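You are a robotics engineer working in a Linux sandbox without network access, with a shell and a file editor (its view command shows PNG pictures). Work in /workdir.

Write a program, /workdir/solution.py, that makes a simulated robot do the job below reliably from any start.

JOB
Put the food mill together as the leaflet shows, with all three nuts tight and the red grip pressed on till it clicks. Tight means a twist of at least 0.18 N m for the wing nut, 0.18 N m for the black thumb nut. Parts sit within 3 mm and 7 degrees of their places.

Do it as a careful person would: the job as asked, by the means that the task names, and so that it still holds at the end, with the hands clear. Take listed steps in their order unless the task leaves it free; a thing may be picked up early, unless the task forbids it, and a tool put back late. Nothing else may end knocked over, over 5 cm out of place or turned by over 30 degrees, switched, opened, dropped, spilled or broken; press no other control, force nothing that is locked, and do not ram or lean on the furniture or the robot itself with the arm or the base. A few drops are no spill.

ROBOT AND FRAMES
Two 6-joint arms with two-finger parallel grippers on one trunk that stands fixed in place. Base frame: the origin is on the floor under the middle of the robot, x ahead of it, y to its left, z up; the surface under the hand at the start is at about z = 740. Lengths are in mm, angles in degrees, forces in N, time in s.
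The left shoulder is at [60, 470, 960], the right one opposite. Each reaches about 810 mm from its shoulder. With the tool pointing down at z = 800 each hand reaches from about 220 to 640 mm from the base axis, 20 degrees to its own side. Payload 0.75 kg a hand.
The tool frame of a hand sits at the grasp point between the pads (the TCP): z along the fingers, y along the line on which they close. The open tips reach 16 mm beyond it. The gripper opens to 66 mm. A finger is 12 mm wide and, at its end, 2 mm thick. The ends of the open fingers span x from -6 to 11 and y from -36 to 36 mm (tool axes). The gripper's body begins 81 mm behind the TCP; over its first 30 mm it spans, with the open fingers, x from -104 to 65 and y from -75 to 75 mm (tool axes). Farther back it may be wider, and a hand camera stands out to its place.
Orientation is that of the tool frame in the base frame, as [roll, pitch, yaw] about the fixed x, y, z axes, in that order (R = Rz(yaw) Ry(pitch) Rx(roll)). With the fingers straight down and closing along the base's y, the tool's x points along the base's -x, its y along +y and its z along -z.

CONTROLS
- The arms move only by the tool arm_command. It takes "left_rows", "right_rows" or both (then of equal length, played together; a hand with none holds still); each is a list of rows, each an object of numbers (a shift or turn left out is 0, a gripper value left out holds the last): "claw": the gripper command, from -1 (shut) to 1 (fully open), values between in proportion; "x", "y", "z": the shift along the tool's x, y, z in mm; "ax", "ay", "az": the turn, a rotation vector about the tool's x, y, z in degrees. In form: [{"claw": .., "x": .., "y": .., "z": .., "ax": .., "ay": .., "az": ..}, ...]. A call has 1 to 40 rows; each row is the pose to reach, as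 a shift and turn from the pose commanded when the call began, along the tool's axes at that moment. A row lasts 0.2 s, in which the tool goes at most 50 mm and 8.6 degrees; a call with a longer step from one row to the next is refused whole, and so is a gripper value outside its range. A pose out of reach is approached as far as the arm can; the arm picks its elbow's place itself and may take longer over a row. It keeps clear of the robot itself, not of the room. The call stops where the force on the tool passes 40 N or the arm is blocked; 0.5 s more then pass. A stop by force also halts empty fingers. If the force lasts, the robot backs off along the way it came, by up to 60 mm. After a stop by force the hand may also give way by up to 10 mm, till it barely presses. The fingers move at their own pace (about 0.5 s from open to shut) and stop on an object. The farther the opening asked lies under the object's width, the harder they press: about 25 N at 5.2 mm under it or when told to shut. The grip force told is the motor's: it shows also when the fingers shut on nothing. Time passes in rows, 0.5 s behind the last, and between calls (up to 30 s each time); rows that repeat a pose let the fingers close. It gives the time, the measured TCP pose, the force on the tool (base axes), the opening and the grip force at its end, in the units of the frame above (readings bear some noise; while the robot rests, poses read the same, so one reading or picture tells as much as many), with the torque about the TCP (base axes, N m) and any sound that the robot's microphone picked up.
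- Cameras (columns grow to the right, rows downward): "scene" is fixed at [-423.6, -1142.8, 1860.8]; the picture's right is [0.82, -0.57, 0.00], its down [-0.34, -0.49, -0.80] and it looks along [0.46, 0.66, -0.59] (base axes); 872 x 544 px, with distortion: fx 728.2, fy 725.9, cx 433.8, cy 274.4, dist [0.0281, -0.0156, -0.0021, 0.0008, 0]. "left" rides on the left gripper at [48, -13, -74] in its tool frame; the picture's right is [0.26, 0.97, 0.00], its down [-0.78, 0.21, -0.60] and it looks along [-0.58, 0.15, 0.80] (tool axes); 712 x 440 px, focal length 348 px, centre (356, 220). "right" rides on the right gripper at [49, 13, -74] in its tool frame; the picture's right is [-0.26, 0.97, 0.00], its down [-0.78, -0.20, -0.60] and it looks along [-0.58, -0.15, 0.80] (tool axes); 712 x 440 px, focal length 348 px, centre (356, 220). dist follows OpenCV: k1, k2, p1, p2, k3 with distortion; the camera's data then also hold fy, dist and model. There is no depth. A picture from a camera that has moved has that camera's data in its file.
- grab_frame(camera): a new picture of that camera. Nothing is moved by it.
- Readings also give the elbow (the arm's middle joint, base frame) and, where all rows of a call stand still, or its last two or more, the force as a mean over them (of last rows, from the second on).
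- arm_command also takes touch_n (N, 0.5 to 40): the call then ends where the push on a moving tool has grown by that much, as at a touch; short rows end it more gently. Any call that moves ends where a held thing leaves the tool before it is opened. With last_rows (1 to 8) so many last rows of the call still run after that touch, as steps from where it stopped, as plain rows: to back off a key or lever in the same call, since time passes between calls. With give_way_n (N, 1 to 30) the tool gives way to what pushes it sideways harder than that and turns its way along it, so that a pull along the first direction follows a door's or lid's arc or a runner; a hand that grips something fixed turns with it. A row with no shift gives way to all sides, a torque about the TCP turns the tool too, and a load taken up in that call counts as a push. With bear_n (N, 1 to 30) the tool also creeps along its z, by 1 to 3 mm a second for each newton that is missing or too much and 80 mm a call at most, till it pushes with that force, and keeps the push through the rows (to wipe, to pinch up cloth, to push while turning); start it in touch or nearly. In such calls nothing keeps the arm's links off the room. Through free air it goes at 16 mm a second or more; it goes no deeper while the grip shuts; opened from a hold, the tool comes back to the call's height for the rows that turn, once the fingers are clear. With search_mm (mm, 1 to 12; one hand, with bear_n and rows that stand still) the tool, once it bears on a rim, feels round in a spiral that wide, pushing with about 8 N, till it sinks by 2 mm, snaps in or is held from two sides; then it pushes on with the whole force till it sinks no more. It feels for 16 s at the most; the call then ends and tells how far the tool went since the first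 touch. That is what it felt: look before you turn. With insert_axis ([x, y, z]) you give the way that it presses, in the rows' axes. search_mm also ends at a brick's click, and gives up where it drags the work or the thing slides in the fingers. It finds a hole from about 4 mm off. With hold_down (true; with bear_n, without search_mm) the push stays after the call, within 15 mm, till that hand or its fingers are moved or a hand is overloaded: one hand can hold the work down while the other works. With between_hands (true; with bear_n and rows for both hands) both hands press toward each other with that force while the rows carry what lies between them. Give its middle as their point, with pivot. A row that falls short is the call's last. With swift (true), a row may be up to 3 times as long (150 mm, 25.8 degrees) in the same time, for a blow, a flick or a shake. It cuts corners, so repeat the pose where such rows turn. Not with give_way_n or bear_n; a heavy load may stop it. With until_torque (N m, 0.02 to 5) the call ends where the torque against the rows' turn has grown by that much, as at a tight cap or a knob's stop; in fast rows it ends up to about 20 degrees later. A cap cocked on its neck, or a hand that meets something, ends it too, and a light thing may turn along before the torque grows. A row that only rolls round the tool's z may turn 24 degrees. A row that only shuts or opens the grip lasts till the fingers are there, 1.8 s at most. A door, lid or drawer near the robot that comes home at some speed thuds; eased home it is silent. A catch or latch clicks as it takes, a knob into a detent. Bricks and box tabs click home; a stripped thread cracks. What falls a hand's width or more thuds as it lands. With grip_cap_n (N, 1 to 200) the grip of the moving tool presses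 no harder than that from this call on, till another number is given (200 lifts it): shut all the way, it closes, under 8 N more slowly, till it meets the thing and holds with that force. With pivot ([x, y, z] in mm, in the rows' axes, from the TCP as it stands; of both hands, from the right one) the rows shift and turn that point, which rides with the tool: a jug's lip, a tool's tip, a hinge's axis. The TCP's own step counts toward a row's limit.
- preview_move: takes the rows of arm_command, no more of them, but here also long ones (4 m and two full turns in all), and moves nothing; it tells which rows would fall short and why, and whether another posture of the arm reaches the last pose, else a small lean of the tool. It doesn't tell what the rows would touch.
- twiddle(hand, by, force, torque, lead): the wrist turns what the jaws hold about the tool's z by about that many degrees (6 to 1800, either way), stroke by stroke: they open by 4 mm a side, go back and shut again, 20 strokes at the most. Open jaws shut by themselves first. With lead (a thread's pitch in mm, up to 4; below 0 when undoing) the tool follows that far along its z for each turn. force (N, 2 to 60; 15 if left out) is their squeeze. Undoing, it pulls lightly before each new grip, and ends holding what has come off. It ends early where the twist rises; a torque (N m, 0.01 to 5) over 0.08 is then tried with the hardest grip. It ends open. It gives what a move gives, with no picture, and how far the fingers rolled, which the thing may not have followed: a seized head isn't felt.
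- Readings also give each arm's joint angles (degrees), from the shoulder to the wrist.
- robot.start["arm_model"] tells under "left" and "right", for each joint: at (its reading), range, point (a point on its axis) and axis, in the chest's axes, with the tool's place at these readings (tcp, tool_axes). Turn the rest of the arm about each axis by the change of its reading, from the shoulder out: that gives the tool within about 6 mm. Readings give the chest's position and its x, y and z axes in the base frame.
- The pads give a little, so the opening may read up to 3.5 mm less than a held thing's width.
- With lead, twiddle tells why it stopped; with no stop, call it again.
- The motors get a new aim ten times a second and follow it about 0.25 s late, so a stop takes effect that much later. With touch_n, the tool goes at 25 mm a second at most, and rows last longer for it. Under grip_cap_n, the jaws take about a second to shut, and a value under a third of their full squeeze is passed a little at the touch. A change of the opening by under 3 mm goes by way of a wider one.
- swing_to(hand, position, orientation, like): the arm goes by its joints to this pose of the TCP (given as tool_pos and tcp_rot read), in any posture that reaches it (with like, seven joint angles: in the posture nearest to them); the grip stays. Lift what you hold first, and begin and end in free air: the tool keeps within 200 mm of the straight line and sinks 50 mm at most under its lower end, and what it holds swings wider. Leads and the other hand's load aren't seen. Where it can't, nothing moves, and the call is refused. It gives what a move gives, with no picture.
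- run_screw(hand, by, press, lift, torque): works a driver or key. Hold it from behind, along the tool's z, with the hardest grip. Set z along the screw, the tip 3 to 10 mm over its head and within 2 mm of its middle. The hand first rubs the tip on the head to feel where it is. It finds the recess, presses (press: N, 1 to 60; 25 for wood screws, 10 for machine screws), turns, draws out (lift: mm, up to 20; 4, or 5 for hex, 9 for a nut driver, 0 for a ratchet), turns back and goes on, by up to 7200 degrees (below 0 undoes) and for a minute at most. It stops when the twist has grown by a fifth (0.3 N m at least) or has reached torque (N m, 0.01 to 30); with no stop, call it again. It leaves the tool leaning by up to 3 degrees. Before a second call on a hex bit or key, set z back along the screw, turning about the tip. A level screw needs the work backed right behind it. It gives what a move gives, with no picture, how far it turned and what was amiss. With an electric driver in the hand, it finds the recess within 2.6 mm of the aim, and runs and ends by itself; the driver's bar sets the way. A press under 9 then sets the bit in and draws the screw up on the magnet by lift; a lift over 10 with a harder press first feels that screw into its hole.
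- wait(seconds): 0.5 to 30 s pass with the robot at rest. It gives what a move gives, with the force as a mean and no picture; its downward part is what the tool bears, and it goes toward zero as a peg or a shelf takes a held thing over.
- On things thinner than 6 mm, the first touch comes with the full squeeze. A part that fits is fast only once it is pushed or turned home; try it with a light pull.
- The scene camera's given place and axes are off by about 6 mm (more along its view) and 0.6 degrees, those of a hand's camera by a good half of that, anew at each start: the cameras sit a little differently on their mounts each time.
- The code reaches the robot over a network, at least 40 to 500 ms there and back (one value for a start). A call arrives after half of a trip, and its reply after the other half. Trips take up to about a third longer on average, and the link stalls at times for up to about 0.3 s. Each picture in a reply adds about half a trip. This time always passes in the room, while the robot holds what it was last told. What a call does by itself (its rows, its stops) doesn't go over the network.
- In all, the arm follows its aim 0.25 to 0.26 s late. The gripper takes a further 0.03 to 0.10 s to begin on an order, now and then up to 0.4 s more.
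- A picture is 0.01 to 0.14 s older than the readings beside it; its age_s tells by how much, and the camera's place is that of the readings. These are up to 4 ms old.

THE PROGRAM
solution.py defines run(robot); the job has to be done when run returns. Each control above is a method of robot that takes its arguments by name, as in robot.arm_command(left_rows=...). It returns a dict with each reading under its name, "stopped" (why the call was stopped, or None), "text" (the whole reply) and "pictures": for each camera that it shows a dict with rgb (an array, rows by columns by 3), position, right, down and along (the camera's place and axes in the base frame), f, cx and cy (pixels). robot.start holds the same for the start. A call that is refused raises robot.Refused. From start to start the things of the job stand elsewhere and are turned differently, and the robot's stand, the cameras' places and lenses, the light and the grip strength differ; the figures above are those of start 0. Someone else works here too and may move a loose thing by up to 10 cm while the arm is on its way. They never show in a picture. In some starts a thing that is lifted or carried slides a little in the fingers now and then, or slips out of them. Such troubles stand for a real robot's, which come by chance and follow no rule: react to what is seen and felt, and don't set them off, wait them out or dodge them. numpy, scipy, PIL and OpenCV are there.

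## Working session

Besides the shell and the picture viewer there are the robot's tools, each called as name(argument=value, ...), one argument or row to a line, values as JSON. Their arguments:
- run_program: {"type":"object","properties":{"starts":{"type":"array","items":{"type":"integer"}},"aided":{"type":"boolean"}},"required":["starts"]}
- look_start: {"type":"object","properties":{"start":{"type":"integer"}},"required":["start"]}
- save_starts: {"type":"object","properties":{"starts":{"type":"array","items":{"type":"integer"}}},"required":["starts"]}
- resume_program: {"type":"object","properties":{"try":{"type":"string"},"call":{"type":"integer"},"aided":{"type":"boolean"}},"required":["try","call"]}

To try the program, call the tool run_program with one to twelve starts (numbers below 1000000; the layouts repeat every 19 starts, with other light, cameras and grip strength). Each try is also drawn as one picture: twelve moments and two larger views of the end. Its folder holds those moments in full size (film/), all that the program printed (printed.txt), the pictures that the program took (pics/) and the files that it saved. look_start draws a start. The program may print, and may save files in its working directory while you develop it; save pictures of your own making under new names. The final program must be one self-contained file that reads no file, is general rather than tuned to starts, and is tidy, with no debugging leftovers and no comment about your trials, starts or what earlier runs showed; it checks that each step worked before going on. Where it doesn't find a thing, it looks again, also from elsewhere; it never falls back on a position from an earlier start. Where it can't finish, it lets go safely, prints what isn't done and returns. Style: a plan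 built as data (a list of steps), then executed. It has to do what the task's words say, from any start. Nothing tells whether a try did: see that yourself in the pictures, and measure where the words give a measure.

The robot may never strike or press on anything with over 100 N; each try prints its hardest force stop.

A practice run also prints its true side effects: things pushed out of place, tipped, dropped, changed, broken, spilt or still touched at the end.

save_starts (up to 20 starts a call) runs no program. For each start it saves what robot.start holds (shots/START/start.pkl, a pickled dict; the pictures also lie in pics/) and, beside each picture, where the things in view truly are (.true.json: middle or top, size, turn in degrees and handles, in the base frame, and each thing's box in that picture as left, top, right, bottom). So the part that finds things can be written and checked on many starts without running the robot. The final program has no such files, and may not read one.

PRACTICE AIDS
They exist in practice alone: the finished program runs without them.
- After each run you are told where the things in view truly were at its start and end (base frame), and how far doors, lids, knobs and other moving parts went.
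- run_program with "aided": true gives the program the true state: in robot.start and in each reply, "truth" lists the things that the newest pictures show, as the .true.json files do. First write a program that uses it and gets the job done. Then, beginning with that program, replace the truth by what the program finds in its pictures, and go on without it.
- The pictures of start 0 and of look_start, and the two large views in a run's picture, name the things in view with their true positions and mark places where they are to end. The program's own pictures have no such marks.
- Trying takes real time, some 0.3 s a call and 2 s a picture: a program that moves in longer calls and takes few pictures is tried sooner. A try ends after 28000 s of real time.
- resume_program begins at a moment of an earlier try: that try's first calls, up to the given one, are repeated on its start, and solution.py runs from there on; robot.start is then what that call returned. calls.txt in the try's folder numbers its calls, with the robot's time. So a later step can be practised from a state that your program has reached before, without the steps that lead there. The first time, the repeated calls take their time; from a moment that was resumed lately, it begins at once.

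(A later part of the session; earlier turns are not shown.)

View /tmp/a.png

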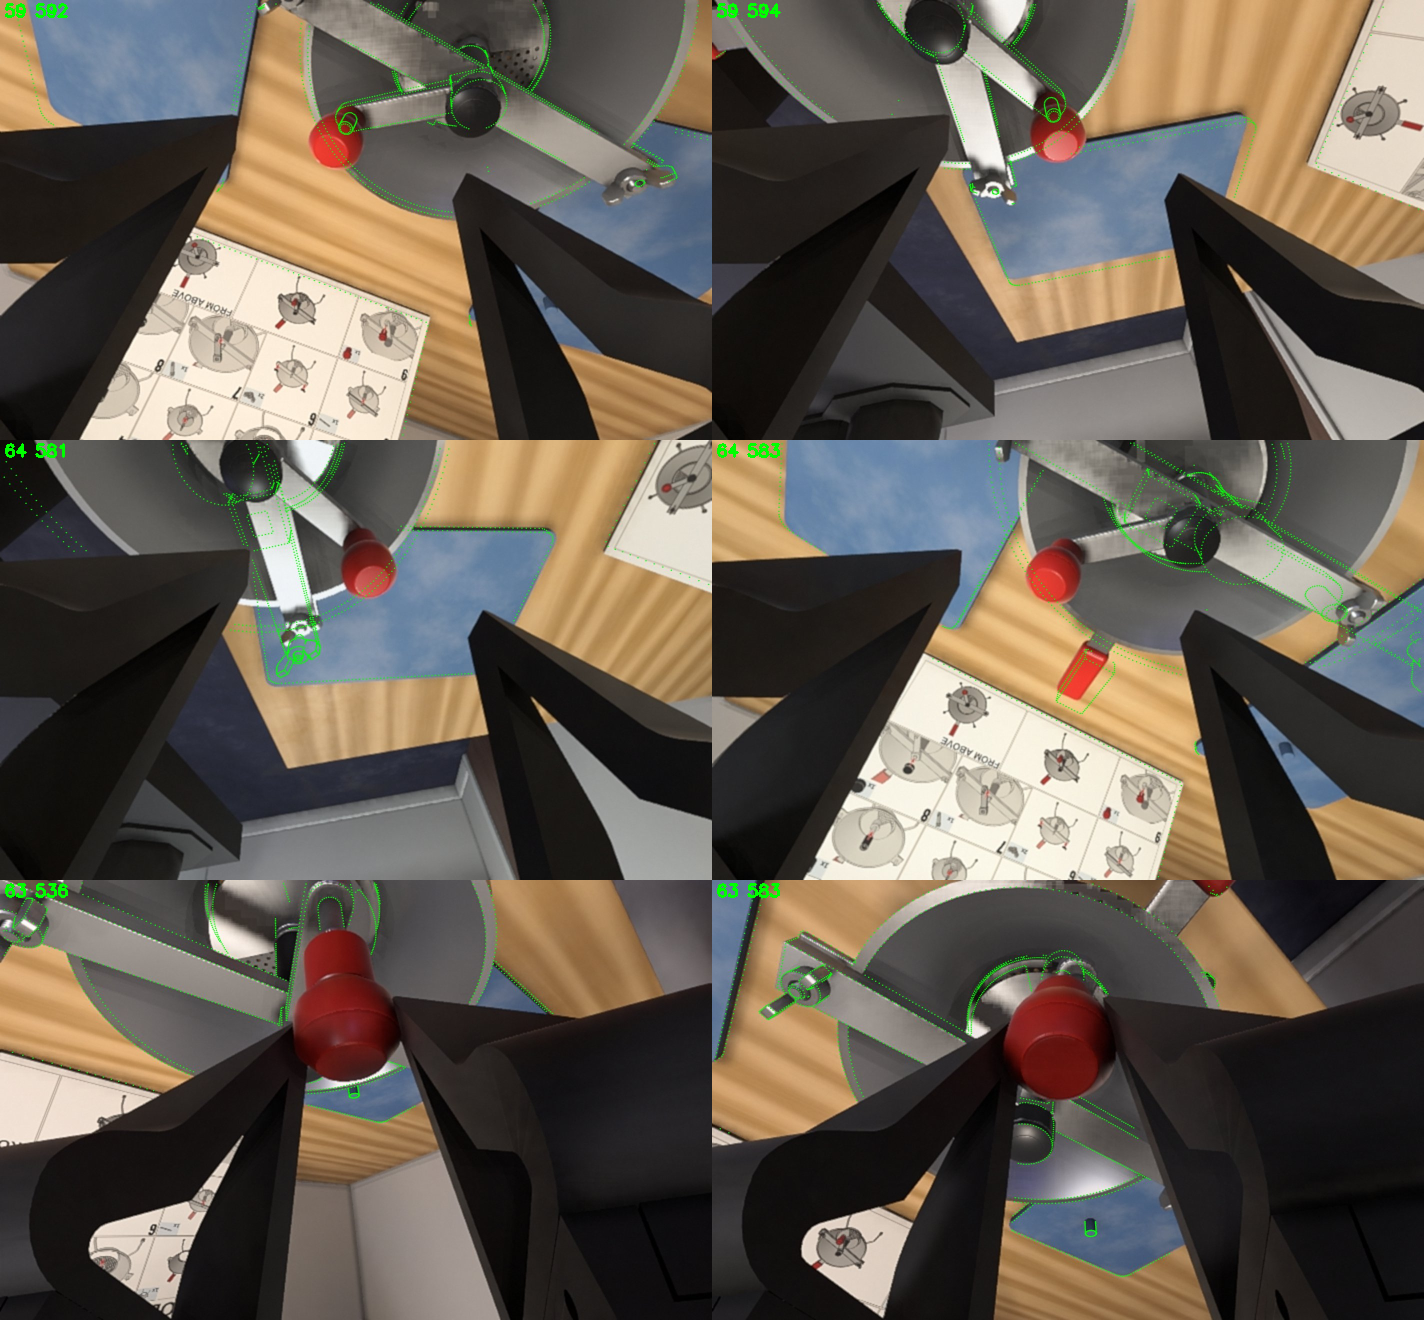

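```bash
cd /workdir; wc -l src/*
```

```text
   177 src/a_geometry.py
   217 src/b_shapes.py
   241 src/c_vision.py
   227 src/d_arm.py
   213 src/e_survey.py
   112 src/f_parts.py
   294 src/g_bench.py
   271 src/h_plan.py
   453 src/i_job.py
  2205 total
```

```bash
cd /workdir; cat src/i_job.py
```

```text
# ---------------------------------------------------------------- handling a part

# How a part goes on the mill. seat: its pose in the frame of base, or any that is turned by a multiple of `step`.
# depth: how far it slides on. home: how near to the seat the hand must feel it come.
# thread, torque: how far a nut is screwed on from that seat, and how tightly.
Fitting = namedtuple("Fitting", "part base seat depth step home thread torque clicks", defaults=(15, 2.0, 0.0, 0.0, False))
NUT_OPENING = 44.0


def seat_of(bench, fitting):
    return bench.things[fitting.base].pose @ fitting.seat


def back_off(arm, mm=APPROACH):
    arm.glide(arm.drawn_in(arm.tool() @ shift(z=-mm)))


def take(bench, part, way):
    """Grips a part and lifts it clear."""
    arm, part.pose = way.arm, way.start
    bench.go(arm, part.pose @ way.grasp @ shift(z=-APPROACH), way.opening)
    fit = align([arm.look()], part.shape, part.pose, spread((1, 1, 0.3), (0.5, 0.5, 1.5)), 1.5, bench.scenery(part))
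    if fit.share > 0.3:
        part.pose = fit.pose
    elif fit.length > 150:
        raise Trouble(f"the {part.name} has moved")
    tool = part.pose @ way.grasp
    arm.glide(tool, 6)
    arm.settle(16 * Z, apply(tool, 16 * Z), 1.2, 1.2)
    arm.set_fingers(0)
    if not -4.5 < arm.opening - way.hold.width < 2:
        arm.set_fingers(way.opening)
        raise Trouble(f"the fingers did not shut on the {part.name} as they should")
    held = shift(z=way.hold.height)
    planned = inverse(way.grasp) @ held
    off = difference(inverse(arm.tool()) @ part.pose @ held, planned)
    arm.grip = arm.taken = nudged(planned, off * (1, 0, 1, 0, 1, 0)) @ inverse(held)
    arm.load, arm.hold, part.pose = part, way.hold, None
    arm.glide(arm.drawn_in(shift(z=15) @ arm.tool()), 6)
    bench.check_grip(arm)


def let_go(arm, opening):
    arm.relax()
    arm.load.pose, arm.load = arm.tool() @ arm.grip, None
    arm.set_fingers(opening)
    back_off(arm)


def set_down(bench, arm, target, opening):
    bench.go(arm, shift(z=20) @ target @ inverse(arm.grip))
    bench.check_grip(arm)
    tool = target @ inverse(arm.grip)
    if clearance(hand(tool, opening), bench.obstacles(), 0) < -3:
        tool = target @ inverse(arm.taken)
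    arm.glide(shift(z=-1) @ tool, 5)
    let_go(arm, opening)


def relay(bench, part, way):
    if way is None:
        raise Trouble(f"no hand can take the {part.name} as it lies")
    take(bench, part, way)
    set_down(bench, way.arm, way.target, way.release)


def lay_aside(bench, arm):
    """Sets the load down on a free spot, in the best way that the grip allows."""
    planner = Planner(bench, arm.load)
    for _, rest in ways_to_rest(arm.load):
        poses, costs = planner.resting_places(rest)
        tools = shift(z=3) @ poses @ inverse(arm.grip)
        costs = costs + planner.costs(arm, tools) + np.linalg.norm(tools[:, :3, 3] - arm.tool()[:3, 3], axis=1) / 200
        choice = planner.roomiest(tools, costs + bench.whim(len(costs)), arm.hold.width)
        if choice:
            return set_down(bench, arm, poses[choice.index], choice.opening)
    raise Trouble(f"there is nowhere to lay the {arm.load.name}")


def recover(bench, trouble):
    """Brings both hands clear and empty after something has gone wrong."""
    for arm in bench.arms:
        if arm.load and (isinstance(trouble, Slipped) or arm.opening < arm.hold.width - 5):
            arm.load.last_seen, arm.load = arm.tool()[:3, 3], None
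        if arm.load:
            arm.glide(arm.drawn_in(shift(z=20) @ arm.tool()), 6)
            lay_aside(bench, arm)
        elif clearance(arm.bulk(arm.tool()), bench.obstacles(), 12) < 12:
            arm.set_fingers(min(arm.opening + 16, FULL_OPENING) if arm.read("grip_force") > 5 and arm.opening > 1.5 else None)
            back_off(arm)


def lower(arm, seat, fitting):
    """Lowers the load on to its seat, feeling round where it catches. Gives how far short of the seat it stays."""
    def tool(offset, z):
        return seat @ offset @ shift(z=z) @ inverse(arm.grip)

    def reached():
        return (inverse(seat) @ arm.tool() @ arm.grip)[2, 3]

    offset, height = np.eye(4), fitting.depth + 4
    twist = 30 / arm.load.shape.radius if fitting.step > 15 else 0
    while height > -2:
        height = max(height - 9, -2.5)
        arm.glide(tool(offset, height), 4)
        caught = reached()
        if caught < max(height + 3, fitting.home):
            continue
        for k in range(1, 13):
            angle, radius = 2.4 * k, 0.85 * k ** 0.5
            offset = shift(radius * np.cos(angle), radius * np.sin(angle)) @ turn(Z, twist * k * np.sin(1.3 * k))
            if allowed(arm.joints_for(tool(offset, caught - 4))):
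                arm.glide(tool(offset, caught - 4), 3)
            if reached() < max(caught - 2, fitting.home):
                break
        else:
            break
        height = reached()
    return reached()


def press(bench, arm, heard):
    """Presses the load on, a little harder each time, till it clicks."""
    for _ in range(9):
        if any(word in sound for sound in bench.link.sounds[heard:] for word in ("snap", "click")):
            return
        arm.play([backward(arm.side, shift(z=-1.3) @ forward(arm.side, arm.aim)[0])])
    raise Trouble(f"the {arm.load.name} did not click")


def insert(bench, way, fitting):
    """Carries the load over its seat and lowers it home."""
    arm, base, depth = way.arm, bench.things[fitting.base], fitting.depth
    seat, heard, views = inverse(base.pose) @ way.target, len(bench.link.sounds), []

    def tool(height):
        return base.pose @ seat @ shift(z=height) @ inverse(arm.grip)

    for height in (max(depth + 35, TABLE_Z + RIM_Z + 25 - way.target[2, 3]), depth + HOVER):
        bench.go(arm, tool(height) if views else arm.drawn_in(tool(height)))
        views.append(bench.check_grip(arm))
        if not bench.track_mill(views):
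            bench.seek_mill()
            raise Trouble("the mill was not where it had been")
        if base is not bench.hopper:
            bench.refit_on_mill(views, base)
    if not allowed(arm.joints_for(tool(0))) or clearance(hand(tool(0), arm.opening), bench.obstacles(), 0) < -1.5:
        raise Trouble(f"the {arm.load.name} has slid too far in the fingers")
    arm.glide(tool(depth + 4), 4)
    arm.settle(arm.grip[:3, 3], apply(base.pose @ seat, (depth + 4) * Z))
    short = lower(arm, base.pose @ seat, fitting)
    if short > fitting.home + 1:
        arm.glide(tool(depth + HOVER), 6)
        raise Trouble(f"the {arm.load.name} caught {short:.0f} mm short of its seat")
    if fitting.clicks:
        press(bench, arm, heard)
    let_go(arm, way.release)


def inspect(bench, part, fitting):
    """Looks how the part sits, in the frame of its seat; None if it is not there."""
    views = bench.look_at_mill(apply(seat_of(bench, fitting), part.shape.middle[2] * Z), max(part.shape.radius, 70))
    for turning in [thing for thing in bench.mill() if thing.kind in ("paddle", "crank")][-1:]:
        bench.refit_on_mill(views, turning, turns=180 if fitting.base == "crank" else 20)
    seat, others, doubt = seat_of(bench, fitting), bench.scenery(part), spread((1.5, 1.5, 3), (3, 3, 5))
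    start = seat if part.pose is None else seat @ turn(Z, heading((inverse(seat) @ part.pose)[:3, 0]))
    poses = [start @ turn(Z, yaw) for yaw in range(0, max(KINDS[part.kind].period, 1), 3)]
    found = scan(views, part.shape, poses, grid(3, 1.5, np.arange(-7.5, 15, 1.5)), 1.5, 3, others)
    fits = [align(views, part.shape, pose, doubt, 1.5, others) for pose in [start] + found]
    fit = fits[0] if fits[0].share > best_fit(fits).share - 0.03 else best_fit(fits)
    if fit.share < 0.3:
        part.pose, part.last_seen, part.fitted = None, seat[:3, 3], False
        return None
    part.pose = fit.pose
    return inverse(seat) @ fit.pose


# ---------------------------------------------------------------- the steps

def look_round(bench):
    """Calibrates the arms on the boards and the hopper, and finds everything."""
    boards, high = [bench.things[f"{arm.name} board"] for arm in bench.arms], []
    for thing in bench.things.values():
        thing.pose = None
    for arm, board in zip(bench.arms, boards):
        arm.errors[:] = 0
        views = bench.survey(arm, HIGH_VIEWS)
        fit_mount(arm, views)
        high += views
    for arm, board in zip(bench.arms, boards):
        board.pose = guess_board([view for view in high if view.arm is arm][:4], arm.side)
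    calibrate(bench.arms, high, boards, (50, 50, 40, 30, 20, 14, 10, 6), by_colour=True)
    if min(calibrate(bench.arms, high, boards, (5, 4, 3, 2, 1.5))) < FOUND:
        raise Trouble("the boards were not made out")
    bench.hopper.pose = find_hopper(showing(high, np.array([480, 50, TABLE_Z + RIM_Z]), 8), (480, 50), 240).pose
    bench.things["leaflet"].pose = find_leaflet(high, scenery([bench.hopper])).pose
    views = high + [view for arm in bench.arms[::-1] for view in bench.survey(arm, LOW_VIEWS)]
    calibrate(bench.arms, views, boards + [bench.hopper], (5, 3, 2))
    bench.refit_mill(showing(views, bench.hopper.pose[:3, 3] + RIM_Z * Z, 6))
    if min(calibrate(bench.arms, views, boards + [bench.hopper], (3, 2, 1.5, 1.2, 1.2))) < FOUND:
        raise Trouble("the hopper was not made out")
    bench.find_loose(views)
    pegs = [board.pose @ turn(Z, yaw) @ PEG_PLACE for board in boards for yaw in (0, 180)]
    peg = best_fit([align(showing(views, pose[:3, 3], 5), SHAPES["peg"], pose, spread(0.3, 0.1), 0.5, scenery(bench.loose())) for pose in pegs])
    bench.things["peg"].pose = peg.pose if peg.share > 0.3 else None


def slide_hopper(bench, path):
    """Takes the hopper by its rim and slides it along the path."""
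    arm, grasp = plan_drag(bench, path)
    bench.go(arm, path[0] @ grasp @ shift(z=-50), 40)
    if not bench.track_mill([arm.look()]):
        bench.seek_mill()
        raise Trouble("the hopper has moved")
    arm.glide(bench.hopper.pose @ grasp, 8)
    arm.set_fingers(0)
    if not 0.8 < arm.opening < 8:
        raise Trouble("the fingers missed the hopper's rim")
    goal = path[-1]
    for _ in range(3):
        try:
            arm.follow([arm.joints_for(pose @ grasp) for pose in path], 6)
        finally:
            bench.move_mill(stood(arm.tool() @ inverse(grasp)))
        bench.track_swing(arm.look(), apply(arm.tool(), 8 * Z))
        path = between(path[-1], stood(goal @ inverse(bench.hopper.pose) @ path[-1]), 5, 2)
        if (np.linalg.norm(difference(goal, bench.hopper.pose) / spread(5, 4)) < 1
                or not allowed(arm.joints_for(path[-1] @ grasp))):
            break
    arm.relax()
    arm.set_fingers(40)
    back_off(arm, 50)
    bench.look_at_mill(bench.hopper.pose[:3, 3] + RIM_Z * Z, 160)


def stand_hopper(bench):
    """Slides the hopper to where the hands can turn its nuts. Parts in its way, or too close to it, are laid elsewhere."""
    arrivals = 0
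    for _ in range(12):
        path, goal, in_the_way = plan_hopper(bench, reluctance=1.5 * arrivals)
        in_the_way += [part for part in bench.loose() if part.pose is not None and np.linalg.norm(part.middle - goal[:3, 3]) < 260
                       and not Planner(bench, part, goal).can_take()]
        if in_the_way:
            part = in_the_way[0]
            bench.locate(part)
            swept = grown(footprint([(bench.hopper.shape, pose) for pose in [*path, goal]]), 12)
            way = Planner(bench, part).relay(keep_off=swept)
            if way is None:
                slide_hopper(bench, plan_parking(bench, part))
                bench.locate(part)
                way = Planner(bench, part).relay(keep_off=swept)
            relay(bench, part, way)
        elif len(path) > 1:
            slide_hopper(bench, path)
            arrivals += np.allclose(path[-1], goal)
        else:
            return
    raise Trouble("the hopper did not come to its place")


def choose_way(bench, part, fitting):
    """The way to bring the part to its seat; it is set down in between as often as that needs."""
    for _ in range(5):
        bench.locate(part)
        planner, seats = Planner(bench, part), seat_of(bench, fitting) @ spins(fitting.step)
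        way = planner.carry(part.pose, seats, lift=fitting.depth + HOVER)
        detour = planner.relay(seats, fitting.depth + HOVER) if way is None or way.cost > 7 else None
        if way and not (detour and detour.cost + 2 < way.cost):
            return way
        if detour:
            relay(bench, part, detour)
        else:
            stand_hopper(bench)
    raise Trouble(f"the {part.name} could not be brought into a good grip")


def sits_well(bench, part, fitting):
    """Looks whether the part is in its place."""
    sits = inspect(bench, part, fitting)
    slack = 3.5 if fitting.thread else 2.5
    part.fitted = bool(sits is not None and np.hypot(*sits[:2, 3]) < 2.5 and sits[2, 3] < slack and tilt(sits) < 2.5 * slack
                       and (fitting.step <= 15 or abs(wrapped(heading(sits[:3, 0]), fitting.step)) < 7))
    if part.fitted:
        part.pose = flush(part.pose, seat_of(bench, fitting))
    return part.fitted


def put_on(bench, fitting):
    """Fits a part on to the mill. After a mishap there it may be in its place already."""
    part = bench.things[fitting.part]
    place = part.middle if part.pose is not None else part.last_seen
    if bench.failures and place is not None and np.linalg.norm((place - seat_of(bench, fitting)[:3, 3])[:2]) < 45:
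        if sits_well(bench, part, fitting) and not fitting.clicks:
            return
        part.fitted = False
    way = choose_way(bench, part, fitting)
    take(bench, part, way)
    insert(bench, way, fitting)
    if not sits_well(bench, part, fitting):
        raise Trouble(f"the {part.name} does not sit in its place")


def pair_nuts(bench, *fittings):
    """Settles which of two like nuts goes on which stud."""
    def cost(nut, fitting):
        seat = seat_of(bench, fitting)
        way = Planner(bench, nut).carry(nut.pose, seat @ spins(15))
        return way.cost if way else 9 + (1 + tilt(nut.pose) / 30) * reach_cost(bench.nearest(nut.middle), seat[None, :3, 3])[0]

    first, second = (bench.things[fitting.part] for fitting in fittings)
    for nut in (first, second):
        if nut.pose is None:
            bench.search(nut)
    if sum(map(cost, (second, first), fittings)) < sum(map(cost, (first, second), fittings)):
        first.pose, second.pose = second.pose, first.pose


def screw_down(arm, nut, torque, level):
    """Turns a nut stroke by stroke, with the tool at that level, till it resists with more than the torque."""
    period, width = KINDS[nut.kind].period, KINDS[nut.kind].holds[0].width
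    stroke = period or 280
    idle, near, best, stalled = [0.04], False, 0.0, 0

    def left_to_turn():
        return stroke / 2 + arm.side * np.degrees(arm.joints()[5])

    arm.set_fingers(0)
    for _ in range(int(11 * 360 / stroke)):
        if not -4.5 < arm.opening - width < 3:
            raise Trouble(f"the fingers did not shut on the {nut.name} as they should")
        while left_to_turn() > 6:
            if near:
                arm.roll(5, rests=2)
                twist = arm.read("wrist_torque")[2] - np.median(idle)
                best, stalled = (twist, 0) if twist > best + 0.015 else (best, stalled + 1)
                if best > torque + 0.1 or stalled > 8 and best > torque + 0.05:
                    return
                near = stalled < 9 or twist > 0.07
            elif arm.roll(left_to_turn(), 0.8, until_torque=0.08):
                idle.append(arm.read("wrist_torque")[2])
                break
            else:
                near, best, stalled = True, 0.0, 0
        arm.roll(-stroke, np.clip(0.7 * (arm.tool()[2, 3] - level), -1.5, 1.5) - 0.8 * (not near), NUT_OPENING)
    raise Trouble(f"the {nut.name} does not get tight")


def tighten(bench, nut, fitting):
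    """Screws down a nut that sits on its thread. The other hand holds back a crank that would turn along."""
    arm = min(bench.arms, key=lambda arm: upright_strain(arm, [nut.pose[:3, 3] + 40 * Z])[0])
    other, period, on_crank = bench.other(arm), KINDS[nut.kind].period, fitting.base == "crank"

    def end_seat():
        return seat_of(bench, fitting) @ shift(z=-fitting.thread)

    def tool():
        tools = frame((*nut.pose[:2, 3], end_seat()[2, 3] + 19.5)) @ turn(Z, heading(nut.pose[:3, 0])) @ spins(period or 10) @ DOWN
        wrists = -arm.side * np.degrees(backward(arm.side, tools)[:, 5] - arm.errors[5])
        return tools[abs(wrapped(wrists + (75 if period else 140))).argmin()]

    if on_crank:
        post = plan_post(bench, other, tool())
        bench.go(other, shift(z=40) @ post, 0)
        other.glide(post, 6)
        other.settle(16 * Z, apply(post, 16 * Z), 1.5)
        other.relax()
    else:
        bench.park(other)
    bench.travel(arm, arm.drawn_in(tool() @ shift(z=-APPROACH)), NUT_OPENING)
    view = arm.look()
    view.cover(other.bulk(other.tool()))
    if not bench.track_mill([view]):
        raise Trouble("the mill was not where it had been")
    bench.refit_on_mill([view], nut)
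    arm.glide(tool(), 6)
    arm.settle(16 * Z, apply(tool(), 16 * Z), 0.7, 1)
    arm.relax()
    screw_down(arm, nut, fitting.torque, tool()[2, 3])
    arm.set_fingers(NUT_OPENING)
    arm.glide(arm.drawn_in(shift(z=APPROACH) @ arm.tool()))
    if on_crank:
        bench.park(arm)
        other.glide(shift(z=40) @ other.tool())
    sits = inspect(bench, nut, fitting)
    if sits is None or sits[2, 3] > 2 - fitting.thread:
        raise Trouble(f"the {nut.name} is not down on its seat")
    nut.pose = flush(nut.pose, end_seat())


def screw_on(bench, fitting):
    nut = bench.things[fitting.part]
    if not nut.fitted or inspect(bench, nut, fitting) is None:
        put_on(bench, fitting)
    tighten(bench, nut, fitting)


def stand_clear(bench):
    for arm in sorted(bench.arms, key=lambda arm: -arm.tool()[2, 3]):
        bench.park(arm)


# ---------------------------------------------------------------- the plan

Step = namedtuple("Step", "title action fittings")
ATTEMPTS = 6
WING_NUTS = [Fitting(f"{which} wing nut", "hopper", shift(y=y, z=126), depth=6, home=3, thread=6, torque=0.18)
             for which, y in (("first", -STUD_Y), ("second", STUD_Y))]

PLAN = [
    Step("find the parts", look_round, []),
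    Step("stand the hopper within reach", stand_hopper, []),
    Step("lay the disc in the hopper", put_on, [Fitting("disc", "hopper", shift(z=LEDGE_Z), depth=8)]),
    Step("set the paddle on the disc", put_on, [Fitting("paddle", "disc", shift(z=3.2), depth=16)]),
    Step("slip the sleeve on the shaft", put_on, [Fitting("sleeve", "paddle", shift(z=22.3), depth=80)]),
    Step("lay the bar over shaft and studs", put_on, [Fitting("bar", "hopper", shift(z=RIM_Z) @ turn(Z, 90), depth=37, step=180)]),
    Step("choose a stud for each wing nut", pair_nuts, WING_NUTS),
    Step("screw on the first wing nut", screw_on, WING_NUTS[:1]),
    Step("screw on the second wing nut", screw_on, WING_NUTS[1:]),
    Step("set the crank on the square", put_on, [Fitting("crank", "paddle", shift(z=77), depth=25, step=90)]),
    Step("screw on the thumb nut", screw_on, [Fitting("thumb nut", "crank", shift(z=19.2), depth=6, home=3, thread=5, torque=0.18)]),
    Step("press the grip on", put_on, [Fitting("grip", "crank", shift(x=CRANK_ARM, z=8.3), depth=16, home=6, clicks=True)]),
    Step("take the hands away", stand_clear, []),
]


def carry_out(bench, step):
    """Tries a step till it has worked; whether it has."""
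    bench.shunned = []
    for bench.failures in range(ATTEMPTS):
        try:
            step.action(bench, *step.fittings)
            return True
        except Trouble as trouble:
            print(f"{step.title}: {trouble}")
            bench.shunned += [arm.tool() for arm in bench.arms]
            for _ in range(3):
                try:
                    recover(bench, trouble)
                    break
                except Trouble as further:
                    print(f"while getting clear: {further}")
                    trouble = further
    return False


def run(robot):
    bench = Bench(robot)
    for number, step in enumerate(PLAN):
        if not carry_out(bench, step):
            carry_out(bench, PLAN[-1])
            print("Not done: " + "; ".join(step.title for step in PLAN[number:-1]))
            return
    print("The food mill is put together.")
```

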